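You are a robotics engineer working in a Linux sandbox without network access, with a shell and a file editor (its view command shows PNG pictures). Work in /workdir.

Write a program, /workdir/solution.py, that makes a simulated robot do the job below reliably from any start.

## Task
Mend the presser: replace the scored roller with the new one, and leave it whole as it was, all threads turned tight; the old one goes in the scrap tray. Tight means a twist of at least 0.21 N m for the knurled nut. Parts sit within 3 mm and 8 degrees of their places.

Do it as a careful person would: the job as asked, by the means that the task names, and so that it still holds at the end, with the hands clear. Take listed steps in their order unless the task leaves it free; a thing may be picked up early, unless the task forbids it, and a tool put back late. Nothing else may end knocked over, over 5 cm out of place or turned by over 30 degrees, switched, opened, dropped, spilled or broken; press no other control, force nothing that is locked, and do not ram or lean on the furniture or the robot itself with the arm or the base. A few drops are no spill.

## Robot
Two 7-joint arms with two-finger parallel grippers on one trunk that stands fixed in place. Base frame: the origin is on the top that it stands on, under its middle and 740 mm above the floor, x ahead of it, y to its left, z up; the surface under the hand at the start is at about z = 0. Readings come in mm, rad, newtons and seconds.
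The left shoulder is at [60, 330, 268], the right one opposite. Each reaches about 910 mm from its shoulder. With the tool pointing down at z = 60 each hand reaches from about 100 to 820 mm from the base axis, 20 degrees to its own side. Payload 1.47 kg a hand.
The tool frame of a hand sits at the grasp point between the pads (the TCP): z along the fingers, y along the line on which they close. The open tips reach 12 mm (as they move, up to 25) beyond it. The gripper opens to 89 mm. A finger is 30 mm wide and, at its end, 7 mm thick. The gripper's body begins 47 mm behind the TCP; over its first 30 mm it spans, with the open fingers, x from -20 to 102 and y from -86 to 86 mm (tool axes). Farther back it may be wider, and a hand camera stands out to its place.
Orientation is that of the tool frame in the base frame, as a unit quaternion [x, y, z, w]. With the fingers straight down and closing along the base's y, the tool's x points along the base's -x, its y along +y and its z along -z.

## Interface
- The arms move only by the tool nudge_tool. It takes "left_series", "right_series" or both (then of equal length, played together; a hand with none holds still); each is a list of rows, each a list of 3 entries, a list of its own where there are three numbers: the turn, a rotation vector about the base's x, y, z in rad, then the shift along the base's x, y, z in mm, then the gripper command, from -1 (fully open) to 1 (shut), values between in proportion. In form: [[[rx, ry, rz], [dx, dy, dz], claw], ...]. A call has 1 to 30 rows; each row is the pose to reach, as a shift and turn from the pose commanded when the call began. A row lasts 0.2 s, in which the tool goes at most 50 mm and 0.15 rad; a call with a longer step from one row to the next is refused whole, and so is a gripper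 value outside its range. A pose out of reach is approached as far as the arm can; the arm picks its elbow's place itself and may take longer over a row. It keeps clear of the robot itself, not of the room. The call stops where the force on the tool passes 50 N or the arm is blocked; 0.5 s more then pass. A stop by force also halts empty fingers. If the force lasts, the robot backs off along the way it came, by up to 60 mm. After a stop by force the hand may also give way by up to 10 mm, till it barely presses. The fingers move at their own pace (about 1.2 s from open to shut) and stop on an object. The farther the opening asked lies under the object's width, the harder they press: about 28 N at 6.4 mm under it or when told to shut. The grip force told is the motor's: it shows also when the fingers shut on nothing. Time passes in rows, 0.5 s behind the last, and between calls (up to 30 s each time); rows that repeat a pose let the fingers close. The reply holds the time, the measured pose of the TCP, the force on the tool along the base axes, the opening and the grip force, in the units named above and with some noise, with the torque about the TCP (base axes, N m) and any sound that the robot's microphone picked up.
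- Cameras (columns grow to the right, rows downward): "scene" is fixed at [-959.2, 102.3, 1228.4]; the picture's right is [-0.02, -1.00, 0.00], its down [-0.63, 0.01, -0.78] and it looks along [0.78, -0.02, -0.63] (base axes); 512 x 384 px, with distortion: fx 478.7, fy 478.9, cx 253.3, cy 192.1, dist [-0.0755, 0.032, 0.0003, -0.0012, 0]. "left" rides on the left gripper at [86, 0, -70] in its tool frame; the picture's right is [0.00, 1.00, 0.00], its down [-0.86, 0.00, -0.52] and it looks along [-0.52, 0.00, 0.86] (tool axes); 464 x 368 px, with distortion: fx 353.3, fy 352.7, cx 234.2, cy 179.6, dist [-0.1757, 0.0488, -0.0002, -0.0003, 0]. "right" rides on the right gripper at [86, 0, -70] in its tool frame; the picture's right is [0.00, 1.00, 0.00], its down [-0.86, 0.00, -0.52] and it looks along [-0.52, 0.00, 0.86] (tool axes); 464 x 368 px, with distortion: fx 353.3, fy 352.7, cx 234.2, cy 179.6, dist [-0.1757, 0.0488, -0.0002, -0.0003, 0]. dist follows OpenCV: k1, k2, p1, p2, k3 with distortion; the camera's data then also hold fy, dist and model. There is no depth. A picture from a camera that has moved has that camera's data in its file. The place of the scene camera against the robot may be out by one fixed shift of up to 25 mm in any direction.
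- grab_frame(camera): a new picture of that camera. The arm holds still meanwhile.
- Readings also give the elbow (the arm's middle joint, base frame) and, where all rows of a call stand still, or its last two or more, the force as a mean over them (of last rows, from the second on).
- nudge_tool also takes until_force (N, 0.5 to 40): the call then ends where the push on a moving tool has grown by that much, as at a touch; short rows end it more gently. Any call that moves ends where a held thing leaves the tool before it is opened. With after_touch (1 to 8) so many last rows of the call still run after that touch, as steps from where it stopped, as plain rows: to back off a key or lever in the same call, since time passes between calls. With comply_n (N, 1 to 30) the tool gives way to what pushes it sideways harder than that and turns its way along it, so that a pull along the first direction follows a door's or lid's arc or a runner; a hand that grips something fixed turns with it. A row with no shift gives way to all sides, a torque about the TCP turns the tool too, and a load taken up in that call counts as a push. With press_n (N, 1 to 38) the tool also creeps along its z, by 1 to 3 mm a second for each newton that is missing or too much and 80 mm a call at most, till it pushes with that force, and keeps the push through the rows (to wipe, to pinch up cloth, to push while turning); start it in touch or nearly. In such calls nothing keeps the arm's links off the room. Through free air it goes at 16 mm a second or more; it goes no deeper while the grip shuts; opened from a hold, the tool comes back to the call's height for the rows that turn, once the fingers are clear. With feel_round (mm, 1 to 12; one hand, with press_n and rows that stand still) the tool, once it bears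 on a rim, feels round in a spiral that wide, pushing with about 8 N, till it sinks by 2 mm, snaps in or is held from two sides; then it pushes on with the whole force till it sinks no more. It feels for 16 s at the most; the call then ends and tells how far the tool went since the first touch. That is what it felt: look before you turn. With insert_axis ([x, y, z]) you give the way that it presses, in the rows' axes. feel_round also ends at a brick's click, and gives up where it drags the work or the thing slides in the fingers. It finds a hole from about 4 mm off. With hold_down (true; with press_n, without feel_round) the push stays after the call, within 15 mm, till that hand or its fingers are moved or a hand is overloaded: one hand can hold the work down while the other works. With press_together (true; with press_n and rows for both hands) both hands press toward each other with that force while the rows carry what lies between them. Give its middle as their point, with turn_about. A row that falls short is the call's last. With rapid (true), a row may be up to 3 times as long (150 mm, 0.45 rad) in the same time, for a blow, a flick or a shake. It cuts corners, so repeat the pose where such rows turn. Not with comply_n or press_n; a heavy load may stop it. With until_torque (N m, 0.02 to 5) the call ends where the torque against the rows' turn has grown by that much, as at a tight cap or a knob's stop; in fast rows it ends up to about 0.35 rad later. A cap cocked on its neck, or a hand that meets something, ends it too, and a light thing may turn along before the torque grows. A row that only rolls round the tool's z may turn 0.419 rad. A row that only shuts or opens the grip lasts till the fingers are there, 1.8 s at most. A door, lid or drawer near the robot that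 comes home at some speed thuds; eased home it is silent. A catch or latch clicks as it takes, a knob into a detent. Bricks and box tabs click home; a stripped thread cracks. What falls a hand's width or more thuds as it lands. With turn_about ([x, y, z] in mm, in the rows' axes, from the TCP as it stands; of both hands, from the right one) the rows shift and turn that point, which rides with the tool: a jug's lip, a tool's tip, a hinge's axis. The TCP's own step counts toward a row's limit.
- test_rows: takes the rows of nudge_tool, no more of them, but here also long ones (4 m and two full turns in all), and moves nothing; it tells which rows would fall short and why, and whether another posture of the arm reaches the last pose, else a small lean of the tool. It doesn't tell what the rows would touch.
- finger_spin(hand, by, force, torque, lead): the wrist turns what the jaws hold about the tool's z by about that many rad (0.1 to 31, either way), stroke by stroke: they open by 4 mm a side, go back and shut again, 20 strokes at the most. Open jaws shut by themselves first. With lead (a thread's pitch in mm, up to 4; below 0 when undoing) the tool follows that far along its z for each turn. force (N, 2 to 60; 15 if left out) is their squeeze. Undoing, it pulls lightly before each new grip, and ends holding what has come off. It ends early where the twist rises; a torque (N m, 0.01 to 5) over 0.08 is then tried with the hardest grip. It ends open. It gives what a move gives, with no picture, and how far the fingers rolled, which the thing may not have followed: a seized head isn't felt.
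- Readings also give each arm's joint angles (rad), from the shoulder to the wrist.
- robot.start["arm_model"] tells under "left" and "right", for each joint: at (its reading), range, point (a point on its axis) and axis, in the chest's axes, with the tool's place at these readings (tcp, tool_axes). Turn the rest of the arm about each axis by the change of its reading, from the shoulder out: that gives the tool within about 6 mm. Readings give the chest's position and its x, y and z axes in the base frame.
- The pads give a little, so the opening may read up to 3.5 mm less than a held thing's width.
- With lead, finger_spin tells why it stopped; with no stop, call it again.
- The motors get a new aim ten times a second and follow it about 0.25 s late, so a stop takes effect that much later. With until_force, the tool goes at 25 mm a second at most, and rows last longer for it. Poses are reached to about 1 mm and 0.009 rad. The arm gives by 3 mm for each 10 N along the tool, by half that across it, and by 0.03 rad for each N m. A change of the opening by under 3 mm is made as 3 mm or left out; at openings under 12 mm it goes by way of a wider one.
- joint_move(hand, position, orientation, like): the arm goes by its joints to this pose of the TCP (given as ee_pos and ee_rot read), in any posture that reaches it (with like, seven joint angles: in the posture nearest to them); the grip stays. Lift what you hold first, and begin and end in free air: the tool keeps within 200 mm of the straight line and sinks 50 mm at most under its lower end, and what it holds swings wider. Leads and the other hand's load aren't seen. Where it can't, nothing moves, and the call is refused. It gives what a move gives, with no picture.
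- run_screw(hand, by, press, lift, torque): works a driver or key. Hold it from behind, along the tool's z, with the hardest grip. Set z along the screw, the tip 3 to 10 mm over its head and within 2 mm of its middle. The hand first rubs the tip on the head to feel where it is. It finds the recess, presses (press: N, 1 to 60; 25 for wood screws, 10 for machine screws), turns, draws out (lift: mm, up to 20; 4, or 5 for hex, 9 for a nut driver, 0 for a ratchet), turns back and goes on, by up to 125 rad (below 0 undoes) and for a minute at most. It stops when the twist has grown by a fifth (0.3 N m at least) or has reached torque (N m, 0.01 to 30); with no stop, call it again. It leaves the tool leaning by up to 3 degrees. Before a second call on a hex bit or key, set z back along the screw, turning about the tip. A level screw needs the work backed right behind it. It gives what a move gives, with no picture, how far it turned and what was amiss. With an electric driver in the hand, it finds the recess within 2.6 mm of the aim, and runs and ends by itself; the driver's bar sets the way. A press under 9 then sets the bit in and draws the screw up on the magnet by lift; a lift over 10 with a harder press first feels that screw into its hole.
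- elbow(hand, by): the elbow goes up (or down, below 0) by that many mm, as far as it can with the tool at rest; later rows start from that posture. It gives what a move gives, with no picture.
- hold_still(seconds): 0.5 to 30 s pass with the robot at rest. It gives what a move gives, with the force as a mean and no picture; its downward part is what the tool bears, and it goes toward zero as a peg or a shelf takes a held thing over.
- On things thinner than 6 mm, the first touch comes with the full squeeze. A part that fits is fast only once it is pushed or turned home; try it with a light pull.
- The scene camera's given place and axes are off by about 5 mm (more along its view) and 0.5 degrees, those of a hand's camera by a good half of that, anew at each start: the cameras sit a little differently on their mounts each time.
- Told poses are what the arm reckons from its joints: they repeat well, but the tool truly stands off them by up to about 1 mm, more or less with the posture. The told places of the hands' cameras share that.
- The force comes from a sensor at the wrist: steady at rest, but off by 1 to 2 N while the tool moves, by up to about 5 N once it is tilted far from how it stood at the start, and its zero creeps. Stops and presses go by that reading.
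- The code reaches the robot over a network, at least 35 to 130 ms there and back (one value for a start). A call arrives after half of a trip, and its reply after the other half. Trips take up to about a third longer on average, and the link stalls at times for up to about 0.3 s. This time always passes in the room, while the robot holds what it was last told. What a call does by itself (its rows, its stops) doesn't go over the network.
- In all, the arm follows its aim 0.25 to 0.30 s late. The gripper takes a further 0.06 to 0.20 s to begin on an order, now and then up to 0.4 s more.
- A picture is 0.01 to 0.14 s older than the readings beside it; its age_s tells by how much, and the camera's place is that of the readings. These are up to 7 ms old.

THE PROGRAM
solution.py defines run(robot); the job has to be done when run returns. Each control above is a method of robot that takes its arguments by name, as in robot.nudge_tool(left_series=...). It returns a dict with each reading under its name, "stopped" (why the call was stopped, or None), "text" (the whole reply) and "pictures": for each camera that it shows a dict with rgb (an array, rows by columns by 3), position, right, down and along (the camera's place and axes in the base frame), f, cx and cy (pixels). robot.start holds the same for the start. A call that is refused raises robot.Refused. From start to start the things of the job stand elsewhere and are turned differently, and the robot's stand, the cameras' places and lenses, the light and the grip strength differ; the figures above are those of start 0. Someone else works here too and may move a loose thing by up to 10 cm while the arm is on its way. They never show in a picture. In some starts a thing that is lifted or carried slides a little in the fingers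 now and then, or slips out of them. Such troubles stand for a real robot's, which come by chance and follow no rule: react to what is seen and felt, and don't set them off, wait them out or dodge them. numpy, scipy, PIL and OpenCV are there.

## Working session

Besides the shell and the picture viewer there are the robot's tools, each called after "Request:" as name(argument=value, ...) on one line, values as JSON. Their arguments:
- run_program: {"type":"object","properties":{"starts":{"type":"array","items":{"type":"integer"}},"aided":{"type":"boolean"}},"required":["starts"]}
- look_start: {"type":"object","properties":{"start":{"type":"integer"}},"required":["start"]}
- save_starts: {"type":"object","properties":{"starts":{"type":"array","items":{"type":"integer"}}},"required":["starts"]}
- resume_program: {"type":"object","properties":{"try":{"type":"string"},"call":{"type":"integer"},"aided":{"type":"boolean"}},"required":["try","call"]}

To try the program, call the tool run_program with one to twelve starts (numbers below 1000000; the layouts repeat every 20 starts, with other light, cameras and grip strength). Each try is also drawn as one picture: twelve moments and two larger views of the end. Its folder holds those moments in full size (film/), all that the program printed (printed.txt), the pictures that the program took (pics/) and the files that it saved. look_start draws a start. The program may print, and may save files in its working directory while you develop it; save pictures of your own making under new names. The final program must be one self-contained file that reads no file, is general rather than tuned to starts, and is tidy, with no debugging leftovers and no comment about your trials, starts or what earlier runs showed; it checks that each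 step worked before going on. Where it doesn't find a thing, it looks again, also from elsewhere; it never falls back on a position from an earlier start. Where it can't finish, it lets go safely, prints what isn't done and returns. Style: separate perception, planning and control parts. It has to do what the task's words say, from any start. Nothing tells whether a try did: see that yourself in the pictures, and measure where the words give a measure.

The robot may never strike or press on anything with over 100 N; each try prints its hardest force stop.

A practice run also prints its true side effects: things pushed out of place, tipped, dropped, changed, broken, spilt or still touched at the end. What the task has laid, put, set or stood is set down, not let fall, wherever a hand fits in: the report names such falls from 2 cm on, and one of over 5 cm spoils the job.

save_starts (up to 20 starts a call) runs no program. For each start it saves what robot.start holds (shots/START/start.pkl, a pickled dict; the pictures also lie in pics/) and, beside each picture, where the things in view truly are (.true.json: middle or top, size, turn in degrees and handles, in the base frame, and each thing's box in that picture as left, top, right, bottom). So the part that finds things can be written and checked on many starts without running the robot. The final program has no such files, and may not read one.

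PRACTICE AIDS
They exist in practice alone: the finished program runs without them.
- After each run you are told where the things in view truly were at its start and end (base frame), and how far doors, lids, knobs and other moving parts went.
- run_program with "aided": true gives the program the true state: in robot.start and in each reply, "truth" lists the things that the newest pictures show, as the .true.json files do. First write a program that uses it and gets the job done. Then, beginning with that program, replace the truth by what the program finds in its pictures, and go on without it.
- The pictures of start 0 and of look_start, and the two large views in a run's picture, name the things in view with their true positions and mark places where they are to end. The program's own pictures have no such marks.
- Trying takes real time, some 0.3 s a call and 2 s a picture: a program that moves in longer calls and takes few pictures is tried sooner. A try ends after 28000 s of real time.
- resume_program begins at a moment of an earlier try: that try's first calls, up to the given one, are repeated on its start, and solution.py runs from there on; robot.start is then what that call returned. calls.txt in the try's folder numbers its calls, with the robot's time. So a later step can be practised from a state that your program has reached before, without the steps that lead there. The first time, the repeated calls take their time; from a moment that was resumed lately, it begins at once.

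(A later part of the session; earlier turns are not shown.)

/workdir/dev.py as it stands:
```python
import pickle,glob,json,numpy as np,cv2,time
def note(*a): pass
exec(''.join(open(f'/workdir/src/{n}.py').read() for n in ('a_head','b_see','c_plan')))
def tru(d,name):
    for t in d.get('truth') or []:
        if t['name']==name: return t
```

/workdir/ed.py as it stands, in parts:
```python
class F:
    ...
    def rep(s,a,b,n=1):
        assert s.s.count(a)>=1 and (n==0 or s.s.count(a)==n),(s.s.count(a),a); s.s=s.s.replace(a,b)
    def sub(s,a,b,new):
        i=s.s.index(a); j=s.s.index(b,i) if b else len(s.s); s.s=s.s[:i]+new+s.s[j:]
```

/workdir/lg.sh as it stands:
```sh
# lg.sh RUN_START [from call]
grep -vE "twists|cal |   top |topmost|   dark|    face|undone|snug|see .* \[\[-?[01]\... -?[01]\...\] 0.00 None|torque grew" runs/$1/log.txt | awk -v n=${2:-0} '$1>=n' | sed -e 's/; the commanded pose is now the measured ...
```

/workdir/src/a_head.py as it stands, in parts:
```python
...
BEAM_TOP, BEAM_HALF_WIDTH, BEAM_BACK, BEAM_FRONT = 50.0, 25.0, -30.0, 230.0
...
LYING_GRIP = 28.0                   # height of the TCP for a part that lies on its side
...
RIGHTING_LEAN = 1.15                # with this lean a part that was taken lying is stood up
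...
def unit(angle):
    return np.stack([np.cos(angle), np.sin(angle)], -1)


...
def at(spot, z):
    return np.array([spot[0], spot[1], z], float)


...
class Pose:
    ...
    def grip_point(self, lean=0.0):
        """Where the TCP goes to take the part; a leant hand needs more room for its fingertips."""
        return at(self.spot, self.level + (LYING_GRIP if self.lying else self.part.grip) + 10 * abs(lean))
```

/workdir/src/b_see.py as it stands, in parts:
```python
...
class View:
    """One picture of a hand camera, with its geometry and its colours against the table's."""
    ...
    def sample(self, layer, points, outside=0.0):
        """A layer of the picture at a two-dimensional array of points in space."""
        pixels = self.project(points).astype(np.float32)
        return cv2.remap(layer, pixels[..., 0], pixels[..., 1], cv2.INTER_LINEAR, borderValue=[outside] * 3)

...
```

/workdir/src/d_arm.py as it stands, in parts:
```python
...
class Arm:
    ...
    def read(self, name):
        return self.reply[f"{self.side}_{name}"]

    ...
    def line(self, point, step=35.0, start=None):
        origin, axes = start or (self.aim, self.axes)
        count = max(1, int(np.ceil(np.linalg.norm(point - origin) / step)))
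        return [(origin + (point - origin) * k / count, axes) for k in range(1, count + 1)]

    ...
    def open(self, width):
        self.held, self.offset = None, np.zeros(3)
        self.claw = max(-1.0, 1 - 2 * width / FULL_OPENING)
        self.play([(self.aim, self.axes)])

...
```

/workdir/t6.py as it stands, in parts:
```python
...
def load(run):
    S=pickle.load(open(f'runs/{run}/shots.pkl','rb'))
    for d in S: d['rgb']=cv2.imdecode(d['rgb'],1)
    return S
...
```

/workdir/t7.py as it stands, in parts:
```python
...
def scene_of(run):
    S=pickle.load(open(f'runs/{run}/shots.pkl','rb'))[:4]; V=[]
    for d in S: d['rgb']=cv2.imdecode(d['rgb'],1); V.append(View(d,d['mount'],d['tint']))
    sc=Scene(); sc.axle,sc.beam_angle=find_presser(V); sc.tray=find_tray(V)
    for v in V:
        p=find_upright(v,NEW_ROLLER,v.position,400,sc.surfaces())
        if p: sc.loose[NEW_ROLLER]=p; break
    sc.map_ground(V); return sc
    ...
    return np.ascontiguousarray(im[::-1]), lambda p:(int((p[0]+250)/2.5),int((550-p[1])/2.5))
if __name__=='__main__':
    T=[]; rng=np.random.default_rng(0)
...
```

```bash
cd /workdir && sed -n 136,156p runs/023_start60/calls.txt | cut -c1-330; cat sh.py; python - <<'E'
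import pickle
S=pickle.load(open('runs/023_start60/shots.pkl','rb'))
print([(i,d['n']) for i,d in enumerate(S)][:45])
E
```

```text
136 178.3 s nudge_tool
137 179.3 s hold_still
138 179.4 s grab_frame
139 180.2 s nudge_tool
140 181.4 s nudge_tool
141 182.4 s hold_still
142 182.5 s grab_frame
143 183.3 s nudge_tool
144 185.7 s nudge_tool
145 186.7 s hold_still
146 186.8 s grab_frame
147 187.6 s nudge_tool
148 190.0 s nudge_tool
149 190.8 s nudge_tool
150 193.0 s nudge_tool
151 193.1 s test_rows
152 193.9 s nudge_tool
153 195.1 s nudge_tool
154 201.1 s nudge_tool
155 202.1 s hold_still
156 202.1 s grab_frame
import sys,pickle,cv2,numpy as np
# sh.py RUN first last [cols scale]
S=pickle.load(open(f'runs/{sys.argv[1]}/shots.pkl','rb')); a,b=int(sys.argv[2]),int(sys.argv[3]); cols=int(sys.argv[4]) if len(sys.argv)>4 else 5; sc=float(sys.argv[5]) if len(sys.argv)>5 else .7
T=[]
for d in S:
    if a<=d['n']<=b:
        im=cv2.resize(cv2.imdecode(d['rgb'],1)[...,::-1],None,fx=sc,fy=sc,interpolation=cv2.INTER_AREA)
        cv2.putText(im,f"{d['n']} {d['side'][0]} {d['fn']} z{d['pos'][2]:.0f}",(3,14),0,.45,(0,255,255),1); T.append(im)
while len(T)%cols: T.append(np.zeros_like(T[0]))
cv2.imwrite('pics/m.png',np.vstack([np.hstack(T[i:i+cols]) for i in range(0,len(T),cols)]))
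[(0, 8), (1, 12), (2, 18), (3, 22), (4, 53), (5, 56), (6, 59), (7, 62), (8, 65), (9, 68), (10, 71), (11, 78), (12, 81), (13, 84), (14, 87), (15, 90), (16, 93), (17, 96), (18, 103), (19, 107), (20, 111), (21, 130), (22, 138), (23, 142), (24, 146), (25, 156), (26, 160), (27, 164), (28, 174), (29, 178), (30, 182), (31, 192), (32, 196), (33, 200), (34, 210), (35, 214), (36, 218), (37, 228), (38, 232), (39, 236), (40, 252), (41, 256), (42, 260), (43, 275), (44, 279)]
```

```bash
cd /workdir && sh lg.sh 023_start62 0 200 | grep -v -E "confirm|see new roller \[\[0.00" | head -120
```

```text
22 30s search new roller 0.35 [[128.20 359.72] 0.00 -1.66]
22 30s search new roller 1.00 [[149.20 -147.19] 0.00 None]
97 107s STEP round 0
101 116s stance new roller left 2.62 0.00 38.00 -12.97 [149.20 -147.19] 16
107 127s see new roller [[-2.13 -5.63] 0.00 None]
122 146s LAY [409.64 236.96] 1.10 1.00 48.38
123 146s way new roller [147.15 -151.59 54.00] [409.64 236.96] [77 101 125 160 195 230 265 300 335 335 335 335 335 335 335 322 296 290 290 255 220]
128 163s STEP round 1
133 169s     now roller [394.00 220.00 26.00] tilt 101 was [147.00 -152.00 35.00]
133 169s search new roller 0.95 [[400.78 227.86] 0.00 -2.19]
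134 169s stance new roller left -1.90 -0.30 31.00 -54.26 [400.78 227.86] 16
152 198s park new roller [408.18 189.56] -1.57 1.15 22.76
153 198s way new roller [400.78 227.86 47.00] [408.18 189.56] [70 71 72 72 72 72 71 70 68 66 63 59 54]
157 206s down new roller True 2.89
161 211s stance new roller left 0.52 0.00 38.00 -38.34 [408.32 189.52] 16
166 219s     now roller [410.00 199.00 35.00] tilt 0 was [394.00 220.00 26.00]
166 219s see new roller [[2.15 9.29] 0.00 None]
179 238s LAY [414.28 219.00] -1.82 1.00 -121.85
180 238s way new roller [410.77 198.89 54.00] [414.28 219.00] [83 113 143 172 207 207 207 197 197 162 127 92 83 83 82 82 81 81 80 79 77 76 75 73]
184 250s STEP round 2
189 256s     now roller [571.00 270.00 26.00] tilt 101 was [410.00 199.00 35.00]
189 256s search new roller 0.96 [[577.29 260.10] 0.00 2.07]
193 262s closer new roller 0.98 [[576.76 260.19] 0.00 2.08]
194 262s stance new roller left 2.21 -0.45 32.50 -71.66 [576.76 260.19] 16
224 292s park new roller [448.18 -230.44] 1.05 1.15 130.81
225 292s way new roller [576.76 260.19 48.50] [448.18 -230.44] [79 111 142 174 205 237 268 300 335 335 335 335 335 335 335 335 335 335 335 335 335 335 335 335 335 331 320 303]
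229 308s down new roller True 3.40
236 322s stance new roller right 2.36 0.00 38.00 -12.52 [448.29 -230.45] 16
241 331s     now roller [446.00 -232.00 35.00] tilt 0 was [571.00 270.00 26.00]
241 331s see new roller [[-2.91 -2.50] 0.00 None]
249 343s see new roller None
252 346s stance new roller right 2.36 0.00 38.00 -12.57 [446.00 -232.54] 16
265 363s see new roller None
268 366s stance new roller right 0.52 0.00 38.00 -8.93 [446.29 -233.07] 16
286 393s LAY [404.50 202.93] 0.14 1.00 65.30
287 393s way new roller [445.92 -232.40 54.00] [404.50 202.93] [86 119 151 184 217 249 282 317 335 335 335 335 335 335 335 335 335 335 335 335 335 331 299 284]
289 405s   ! width 56.10 -> 36.70 new roller [404.30 208.10 165.50]
289 405s   > right stopped in row 25 (right hand): the held thing left the tool [heard: thud] [404.30 208.10 165.50] 36.70 
289 405s TROUBLE the new roller slipped from the hand
293 413s STEP round 3
300 425s     now roller [264.00 108.00 25.00] tilt 101 was [446.00 -232.00 35.00]
300 425s     now leaflet [558.00 39.00 133.00] tilt 0 was [555.00 41.00 133.00]
300 425s search new roller 0.52 [[271.38 115.18] 0.00 -0.82]
304 431s closer new roller 0.80 [[258.80 98.60] 0.00 0.93]
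307 438s stance new roller right -0.21 -0.30 31.00 5.01 [258.80 98.60] 16
325 466s stance new roller right -0.21 -0.30 31.00 5.01 [258.80 98.60] 16
346 496s stance new roller left 1.79 -0.30 31.00 8.12 [258.80 98.60] 16
364 522s stance new roller left 1.79 -0.30 31.00 8.12 [258.80 98.60] 16
385 552s stance new roller right -0.21 -0.30 31.00 15.01 [258.80 98.60] 16
406 587s stance new roller left 1.79 -0.30 31.00 18.12 [258.80 98.60] 16
423 613s TROUBLE the new roller could not be picked up
429 626s stance new roller right -0.21 -0.30 31.00 25.01 [258.80 98.60] 16
450 662s stance new roller left 1.79 -0.30 31.00 28.12 [258.80 98.60] 16
471 694s stance new roller right -0.21 -0.30 31.00 35.01 [258.80 98.60] 16
492 730s stance new roller left 1.79 -0.30 31.00 38.12 [258.80 98.60] 16
513 763s stance new roller right -0.21 -0.30 31.00 45.01 [258.80 98.60] 16
534 798s stance new roller left 1.79 -0.30 31.00 48.12 [258.80 98.60] 16
551 823s TROUBLE the new roller could not be picked up
557 836s stance new roller right -0.21 -0.30 31.00 55.01 [258.80 98.60] 16
578 872s stance new roller left 1.79 -0.30 31.00 58.12 [258.80 98.60] 16
599 905s stance new roller right -0.21 -0.30 31.00 65.01 [258.80 98.60] 16
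620 941s stance new roller left 1.79 -0.30 31.00 68.12 [258.80 98.60] 16
641 974s stance new roller right -0.21 -0.30 31.00 75.01 [258.80 98.60] 16
659 1007s park new roller [428.18 169.56] -1.57 1.15 91.58
660 1007s way new roller [258.80 98.60 47.00] [428.18 169.56] [78 110 110 109 109 109 109 109 109 103 97 86 71 69 67 64 61 62 62]
661 1012s   ! width 60.50 -> 58.80 new roller [428.00 169.70 61.20]
664 1016s down new roller True 9.54
668 1023s   > right None [right hand out of reach, approached as far as the arm can: row 4 (row 4: the arm would meet the other arm; short by 10.0 mm and 0.0 rad)] [428.00 169.70 324.70] 80.20 
670 1026s stance new roller left 0.79 0.00 38.00 -34.53 [428.15 169.58] 16
675 1033s     now roller [412.00 169.00 35.00] tilt 0 was [266.00 105.00 25.00]
675 1033s     now leaflet [564.00 28.00 133.00] tilt 0 was [558.00 39.00 133.00]
675 1033s     now scrap tray [513.00 221.00 20.00] tilt 0 was [215.00 181.00 20.00]
675 1033s see new roller [[-15.88 -1.24] 0.00 None]
689 1052s LAY [373.57 209.16] -1.64 1.25 -115.07
690 1052s way new roller [412.63 169.10 54.00] [373.57 209.16] [85 117 148 180 212 212 212 226 226 226 191 183 148 113 82 81 110 110 110 77 75 73 71 86 91 91]
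694 1065s STEP round 4
699 1071s     now roller [378.00 230.00 26.00] tilt 101 was [412.00 169.00 35.00]
699 1071s search new roller 0.94 [[374.87 219.36] 0.00 1.25]
704 1071s stance new roller left -1.55 0.00 28.00 -27.42 [374.87 219.36] 16
726 1099s stance new roller left -1.55 0.00 28.00 -27.42 [374.87 219.36] 16
749 1122s stance new roller left -1.55 0.00 28.00 -17.42 [374.87 219.36] 16
774 1150s   > left None [left hand out of reach, approached as far as the arm can: row 10 (row 10: joint 5, 6 at its end (1 is at the shoulder); short by 5.0 mm and 0.052 rad)] [319.20 239.30 425.40] 
776 1157s stance new roller right 0.20 0.00 28.00 -10.80 [374.87 219.36] 16
778 1161s   > right stopped in row 14 (right hand): the force on the tool passed its limit at 50 N (the readings are from after the stop) [] [404.80 -284.90 307.20] 80.20 
778 1161s TROUBLE the right arm stopped: stopped in row 14 (right hand): the force on the tool passed its limit at 50 N (the readings are from after the stop)
784 1171s stance new roller left 1.59 -0.45 32.50 -72.27 [374.87 219.36] 16
802 1196s stance new roller left 1.59 -0.45 32.50 -72.27 [374.87 219.36] 16
820 1218s stance new roller left 1.59 -0.45 32.50 -62.27 [374.87 219.36] 16
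838 1242s stance new roller left 1.59 -0.45 32.50 -52.27 [374.87 219.36] 16
856 1265s stance new roller left 1.59 -0.45 32.50 -42.27 [374.87 219.36] 16
874 1288s stance new roller left 1.59 -0.45 32.50 -32.27 [374.87 219.36] 16
891 1311s TROUBLE the new roller could not be picked up
894 1316s stance new roller left 1.59 -0.45 32.50 -22.27 [374.87 219.36] 16
912 1340s stance new roller left 1.59 -0.45 32.50 -12.27 [374.87 219.36] 16
933 1370s stance new roller right 0.20 0.00 28.00 -10.80 [374.87 219.36] 16
955 1407s stance new roller left -1.55 0.00 28.00 -7.42 [374.87 219.36] 16
973 1433s stance new roller left 1.59 -0.45 32.50 -2.27 [374.87 219.36] 16
994 1468s stance new roller right 0.20 0.00 28.00 -0.80 [374.87 219.36] 16
1012 1497s TROUBLE the new roller could not be picked up
1018 1510s stance new roller left -1.55 0.00 28.00 2.58 [374.87 219.36] 16
1036 1536s stance new roller left 1.59 -0.45 32.50 7.73 [374.87 219.36] 16
1057 1572s stance new roller right 0.20 0.00 28.00 9.20 [374.87 219.36] 16
1079 1610s stance new roller left -1.55 0.00 28.00 12.58 [374.87 219.36] 16
1097 1636s stance new roller left 1.59 -0.45 32.50 17.73 [374.87 219.36] 16
1118 1671s stance new roller right 0.20 0.00 28.00 19.20 [374.87 219.36] 16
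1136 1701s TROUBLE the new roller could not be picked up
1142 1714s stance new roller left -1.55 0.00 28.00 22.58 [374.87 219.36] 16
1160 1740s stance new roller left 1.59 -0.45 32.50 27.73 [374.87 219.36] 16
1181 1776s stance new roller right 0.20 0.00 28.00 29.20 [374.87 219.36] 16
1183 1781s   > right stopped in row 15 (right hand): the force on the tool passed its limit at 51 N (the readings are from after the stop) [] [406.60 -276.60 298.90] 80.20 
1183 1781s TROUBLE the right arm stopped: stopped in row 15 (right hand): the force on the tool passed its limit at 51 N (the readings are from after the stop)
1189 1790s stance new roller left -1.55 0.00 28.00 32.58 [374.87 219.36] 16
1194 1798s     now scrap tray [519.00 228.00 20.00] tilt 0 was [513.00 223.00 20.00]
1207 1817s park new roller [408.18 189.56] -1.57 0.00 24.67
1208 1817s way new roller [374.87 219.36 44.00] [408.18 189.56] [79 114 149 184 219 219]
1211 1824s down new roller True 38.10
1213 1825s park new roller [128.18 -90.44] -1.57 0.00 46.54
1214 1825s way new roller [408.14 189.54 81.68] [128.18 -90.44] [115 148 182 215 249 266 284 318 332 335 335 335 335 335 300 265 230 195 160]
1217 1832s   > left None [left hand out of reach, approached as far as the arm can: row 2 (row 2: joint 1 at its end (1 is at the shoulder); short by 5.0 mm and 0.0 rad)] [128.90 -89.90 112.60] 56.40 
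1217 1832s TROUBLE the left arm stopped: out of reach
```

```bash
cd /workdir && sh lg.sh 023_start73 0 170 | grep -v -E "confirm|see new roller \[\[0.00| way " | head -120
```

```text
22 29s search new roller 0.37 [[103.65 336.49] 0.00 1.71]
22 29s search new roller 1.00 [[152.35 35.29] 0.00 None]
97 104s STEP round 0
101 112s stance new roller right -0.79 0.00 38.00 -37.58 [152.35 35.29] 16
120 139s LAY [203.03 16.29] 1.26 1.25 140.03
126 156s STEP round 1
131 162s     now roller [217.00 -9.00 26.00] tilt 101 was [151.00 34.00 35.00]
131 162s search new roller 0.95 [[208.61 -4.39] 0.00 -0.49]
132 166s   > right None [right hand out of reach, approached as far as the arm can: row 5 (row 5: joint 6 at its end (1 is at the shoulder); short by 21.0 mm and 0.087 ra
134 175s stance new roller left 0.66 -0.30 31.00 -77.09 [208.61 -4.39] 16
152 201s park new roller [229.42 90.78] 2.09 1.15 19.41
157 212s down new roller True 1.79
164 217s stance new roller left -0.79 0.00 38.00 -33.28 [229.39 90.76] 16
169 226s     now roller [223.00 81.00 35.00] tilt 0 was [217.00 -9.00 26.00]
169 226s see new roller [[-5.83 -9.86] 0.00 None]
182 244s LAY [196.95 195.98] -1.84 1.25 -149.96
187 254s STEP round 2
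195 271s     now roller [235.00 214.00 25.00] tilt 101 was [223.00 81.00 35.00]
195 271s search new roller 0.97 [[226.72 210.55] 0.00 0.43]
198 279s stance new roller left 1.06 -0.30 31.00 -56.49 [226.72 210.55] 16
216 303s park new roller [229.42 110.78] 2.09 1.15 18.77
221 312s down new roller True 1.84
234 325s stance new roller left -1.31 0.00 38.00 -30.72 [229.42 110.80] 16
239 333s     now roller [230.00 111.00 35.00] tilt 0 was [235.00 214.00 25.00]
253 352s LAY [283.78 263.47] -1.80 1.00 -119.45
258 363s STEP round 3
266 379s     now roller [301.00 309.00 26.00] tilt 101 was [230.00 111.00 35.00]
266 379s search new roller 0.98 [[295.73 300.18] 0.00 1.02]
269 388s stance new roller left 1.15 -0.30 31.00 0.25 [295.73 300.18] 16
287 411s park new roller [229.42 110.78] 2.09 1.15 22.63
292 422s down new roller True 1.52
305 435s stance new roller left -1.31 0.00 38.00 -30.77 [229.37 110.79] 16
310 444s     now roller [229.00 110.00 35.00] tilt 0 was [301.00 309.00 26.00]
323 462s LAY [246.94 -23.57] -1.48 1.00 -146.69
328 470s STEP round 4
333 476s     now roller [284.00 13.00 26.00] tilt 101 was [229.00 110.00 35.00]
333 476s search new roller 0.85 [[275.68 7.39] 0.00 0.70]
334 476s stance new roller left -1.46 0.00 28.00 -35.45 [275.68 7.39] 16
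352 502s park new roller [269.42 10.78] -1.57 0.00 11.35
357 508s down new roller True 0.00
365 519s     now roller [277.00 16.00 26.00] tilt 101 was [284.00 13.00 26.00]
365 519s search new roller 0.93 [[268.57 11.25] 0.00 0.57]
366 519s stance new roller left -1.58 0.00 28.00 -35.25 [268.57 11.25] 16
384 546s park new roller [269.42 10.78] -1.57 0.00 10.89
389 552s down new roller True -0.10
397 562s search new roller 0.93 [[270.18 9.07] 0.00 0.58]
398 562s stance new roller left -1.57 0.00 28.00 -25.22 [270.18 9.07] 16
416 590s park new roller [269.42 10.78] -1.57 0.00 10.92
421 596s down new roller True -0.10
429 606s search new roller 0.92 [[269.22 10.64] 0.00 0.58]
432 614s stance new roller right 2.70 0.00 28.00 -31.51 [269.22 10.64] 16
451 643s park new roller [249.42 10.78] 1.57 0.00 14.41
456 650s down new roller True 0.10
464 661s     now roller [258.00 7.00 25.00] tilt 101 was [278.00 16.00 25.00]
464 661s search new roller 0.97 [[250.35 12.22] 0.00 -0.51]
467 668s stance new roller left 0.52 -0.30 31.00 -64.59 [250.35 12.22] 16
485 693s park new roller [229.42 90.78] 2.09 1.15 19.06
490 703s down new roller True 1.71
493 708s TROUBLE the new roller could not be taken from straight above
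499 713s stance new roller left -0.79 0.00 38.00 -33.32 [229.37 90.70] 16
504 722s     now roller [229.00 83.00 35.00] tilt 0 was [258.00 7.00 25.00]
504 722s see new roller [[-0.67 -7.75] 0.00 None]
517 740s LAY [317.99 -67.56] -1.34 1.00 -133.69
522 748s STEP round 5
527 753s     now roller [348.00 30.00 26.00] tilt 101 was [229.00 83.00 35.00]
527 753s search new roller 0.97 [[336.64 32.53] 0.00 -0.16]
531 758s closer new roller 0.97 [[337.66 31.84] 0.00 -0.17]
531 758s TROUBLE no hand gets to where the new roller is needed
533 766s TROUBLE no hand gets to where the new roller is needed
535 772s TROUBLE no hand gets to where the new roller is needed
537 777s TROUBLE no hand gets to where the new roller is needed
539 782s TROUBLE no hand gets to where the new roller is needed
541 787s TROUBLE no hand gets to where the new roller is needed
```

```bash
cd /workdir && python sh.py 023_start60 130 146 4 1.0 && cp pics/m.png pics/m1.png && python sh.py 023_start62 300 330 4 1.0 && python - <<'E'
import cv2,numpy as np
a=cv2.imread('/workdir/pics/m1.png'); b=cv2.imread('/workdir/pics/m.png')
cv2.imwrite('/workdir/pics/m.png',np.vstack([a,b]))
E
```

```text
(no output)
```

View /workdir/pics/m.png

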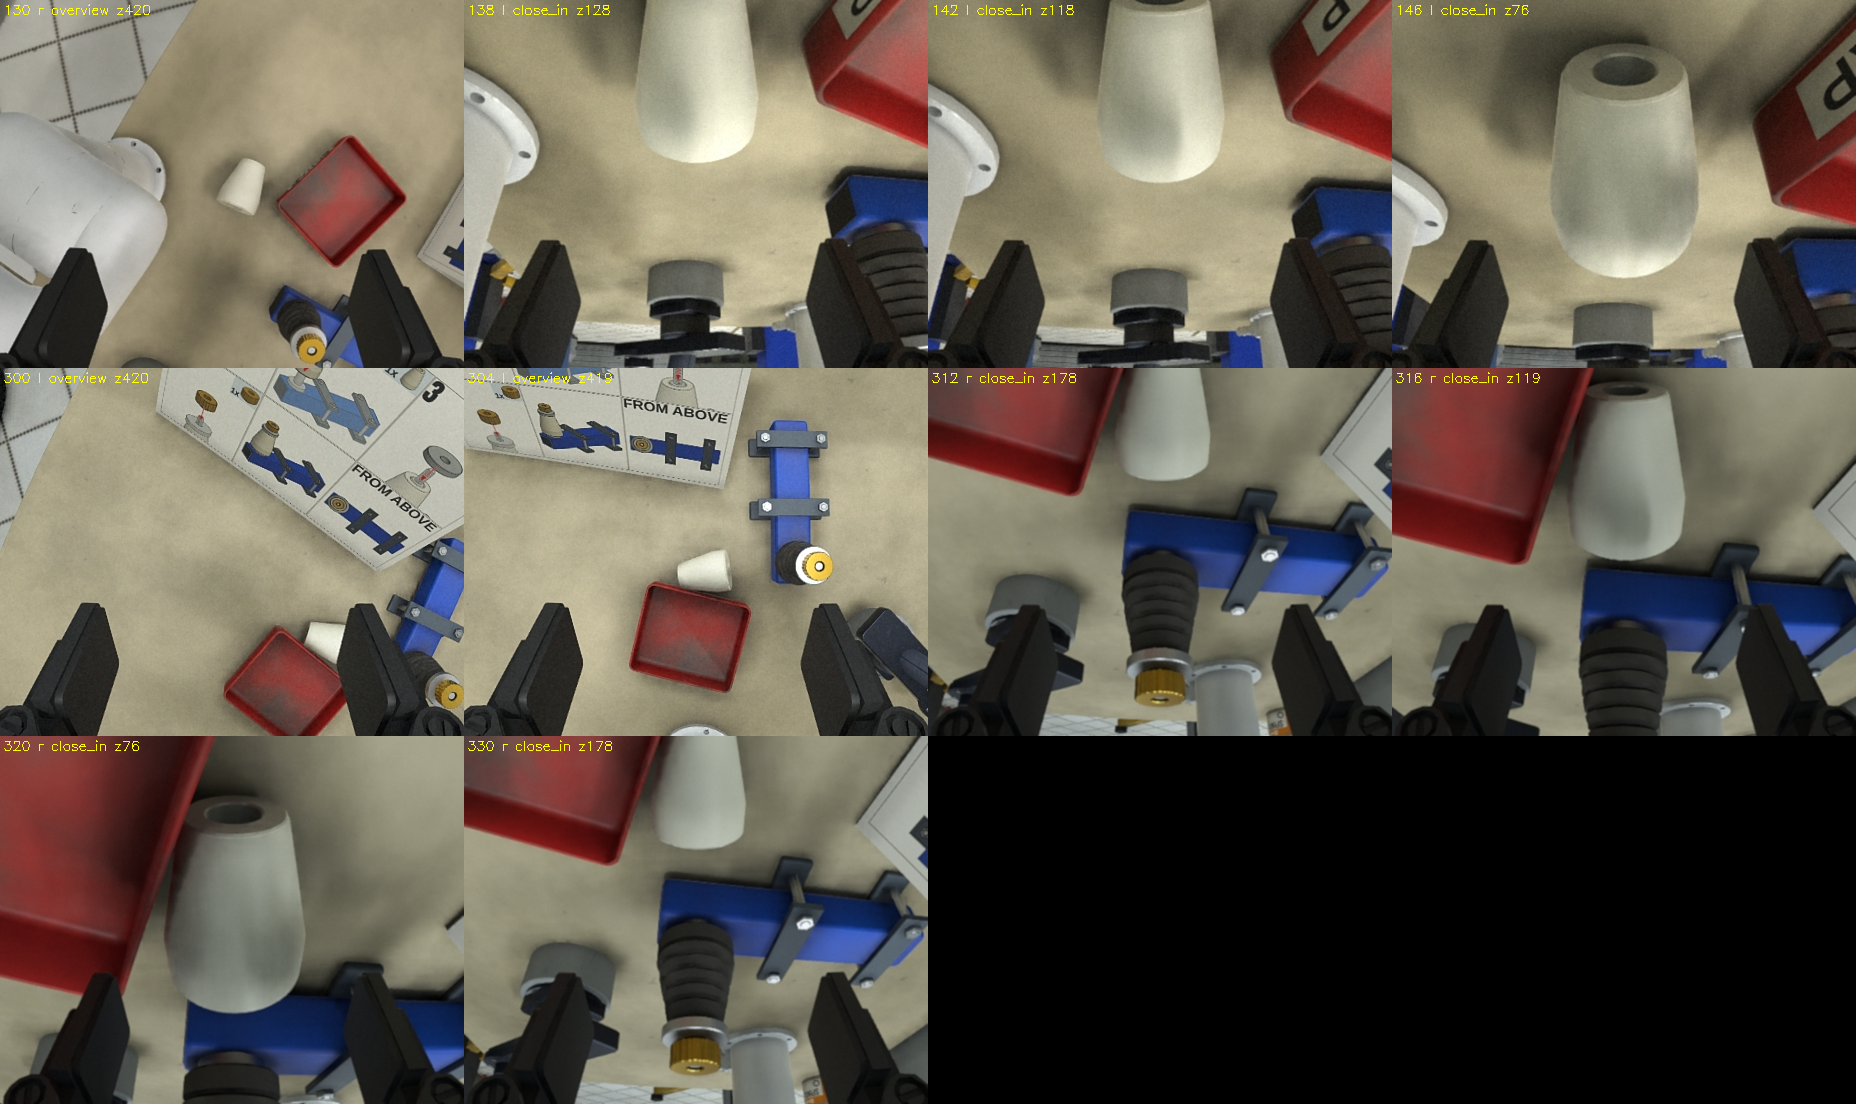

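```bash
cd /workdir && cat > t8.py <<'E'
exec(open('t7.py').read().split("if __name__")[0])
T=[]
for run,n in (('023_start62',304),('023_start73',531),('023_start66',18)):
    sc=scene_of(run); d=[d for d in pickle.load(open(f'runs/{run}/shots.pkl','rb')) if d['n']==n][0]; d['rgb']=cv2.imdecode(d['rgb'],1); v=View(d,d['mount'],d['tint'])
    print(run,sc.axle,np.degrees(sc.beam_angle)); row=[]
    ax={'62':(188,10),'66':(188,10),'73':(330,151)}[run[-2:]]
    for z in (3,56):
        a,b=np.meshgrid(np.arange(-60,270,.5),np.arange(90,-90,-.5)); P=np.array(ax)+a[...,None]*unit(-np.pi/4)+b[...,None]*unit(np.pi/4)
        im=np.ascontiguousarray(v.sample(d['rgb'].astype(np.float32),np.insert(P,2,z,axis=-1))[...,::-1].astype(np.uint8))
        for x in range(-50,270,50): cv2.line(im,((x+60)*2,0),((x+60)*2,20),(0,0,255),1); cv2.putText(im,str(x),((x+60)*2,32),0,.4,(0,0,255))
        for y in (-50,0,50): cv2.line(im,(0,(90-y)*2),(660,(90-y)*2),(0,255,255),1)
        row.append(im)
    T.append(np.hstack(row))
cv2.imwrite('pics/m.png',np.vstack(T))
E
python t8.py
```

```text
023_start62 [190.  10.] 315.0
023_start73 [330. 150.] 315.0
023_start66 [190.  10.] 315.0
```

View /workdir/pics/m.png

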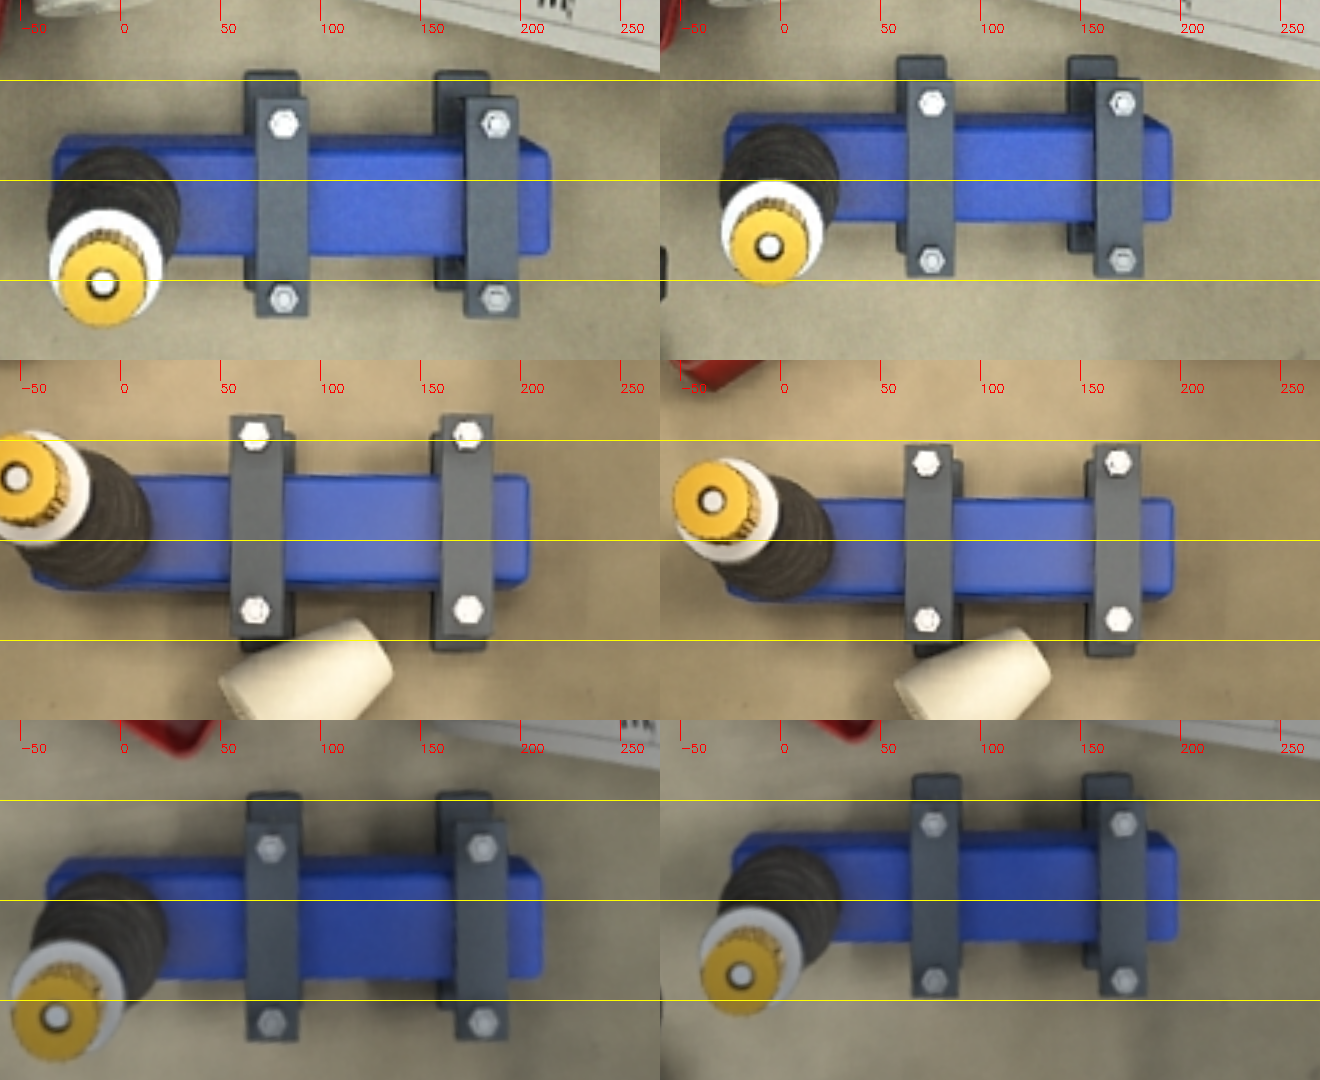

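```bash
cd /workdir && cp -r src src_023 && cat ed.py && python - <<'E'
from ed import F
with F('a_head') as f:
    f.rep("BEAM_TOP, BEAM_HALF_WIDTH, BEAM_BACK, BEAM_FRONT = 50.0, 25.0, -30.0, 230.0",
          "BEAM_TOP, BEAM_HALF_WIDTH, BEAM_BACK, BEAM_FRONT = 50.0, 25.0, -27.0, 197.0\nCLAMPS, CLAMP_HALF, CLAMP_TOP = (75.0, 170.0), (13.0, 51.0), 66.0")
    f.rep('''class Lost(Trouble):''','''class Blocked(Trouble):
    """An arm did not get to the end of a move."""


class Lost(Trouble):''')
    f.rep("lean + self.part.slant < RIGHTING_LEAN + 0.43","lean + self.part.slant < RIGHTING_LEAN + 0.45")
    f.sub("    def grip_point(self, lean=0.0):","10 * abs(lean))",'''    def grip_point(self, lean=0.0, endwise=False):
        """Where the TCP goes to take the part; a leant hand needs more room for its fingertips."""
        spot = self.spot + unit(self.yaw) * self.part.height / 6 if endwise else self.spot
        return at(spot, self.level + (LYING_GRIP if self.lying else self.part.grip) + 10 * abs(lean))''') if False else None
E
sed -n 1,30p ed.py
```

```text
class F:
    def __init__(s,n): s.p=f'/workdir/src/{n}.py'; s.s=open(s.p).read()
    def __enter__(s): return s
    def __exit__(s,e,*a):
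        if not e: open(s.p,'w').write(s.s)
    def rep(s,a,b,n=1):
        assert s.s.count(a)>=1 and (n==0 or s.s.count(a)==n),(s.s.count(a),a); s.s=s.s.replace(a,b)
    def sub(s,a,b,new):
        i=s.s.index(a); j=s.s.index(b,i) if b else len(s.s); s.s=s.s[:i]+new+s.s[j:]
class F:
    def __init__(s,n): s.p=f'/workdir/src/{n}.py'; s.s=open(s.p).read()
    def __enter__(s): return s
    def __exit__(s,e,*a):
        if not e: open(s.p,'w').write(s.s)
    def rep(s,a,b,n=1):
        assert s.s.count(a)>=1 and (n==0 or s.s.count(a)==n),(s.s.count(a),a); s.s=s.s.replace(a,b)
    def sub(s,a,b,new):
        i=s.s.index(a); j=s.s.index(b,i) if b else len(s.s); s.s=s.s[:i]+new+s.s[j:]
```

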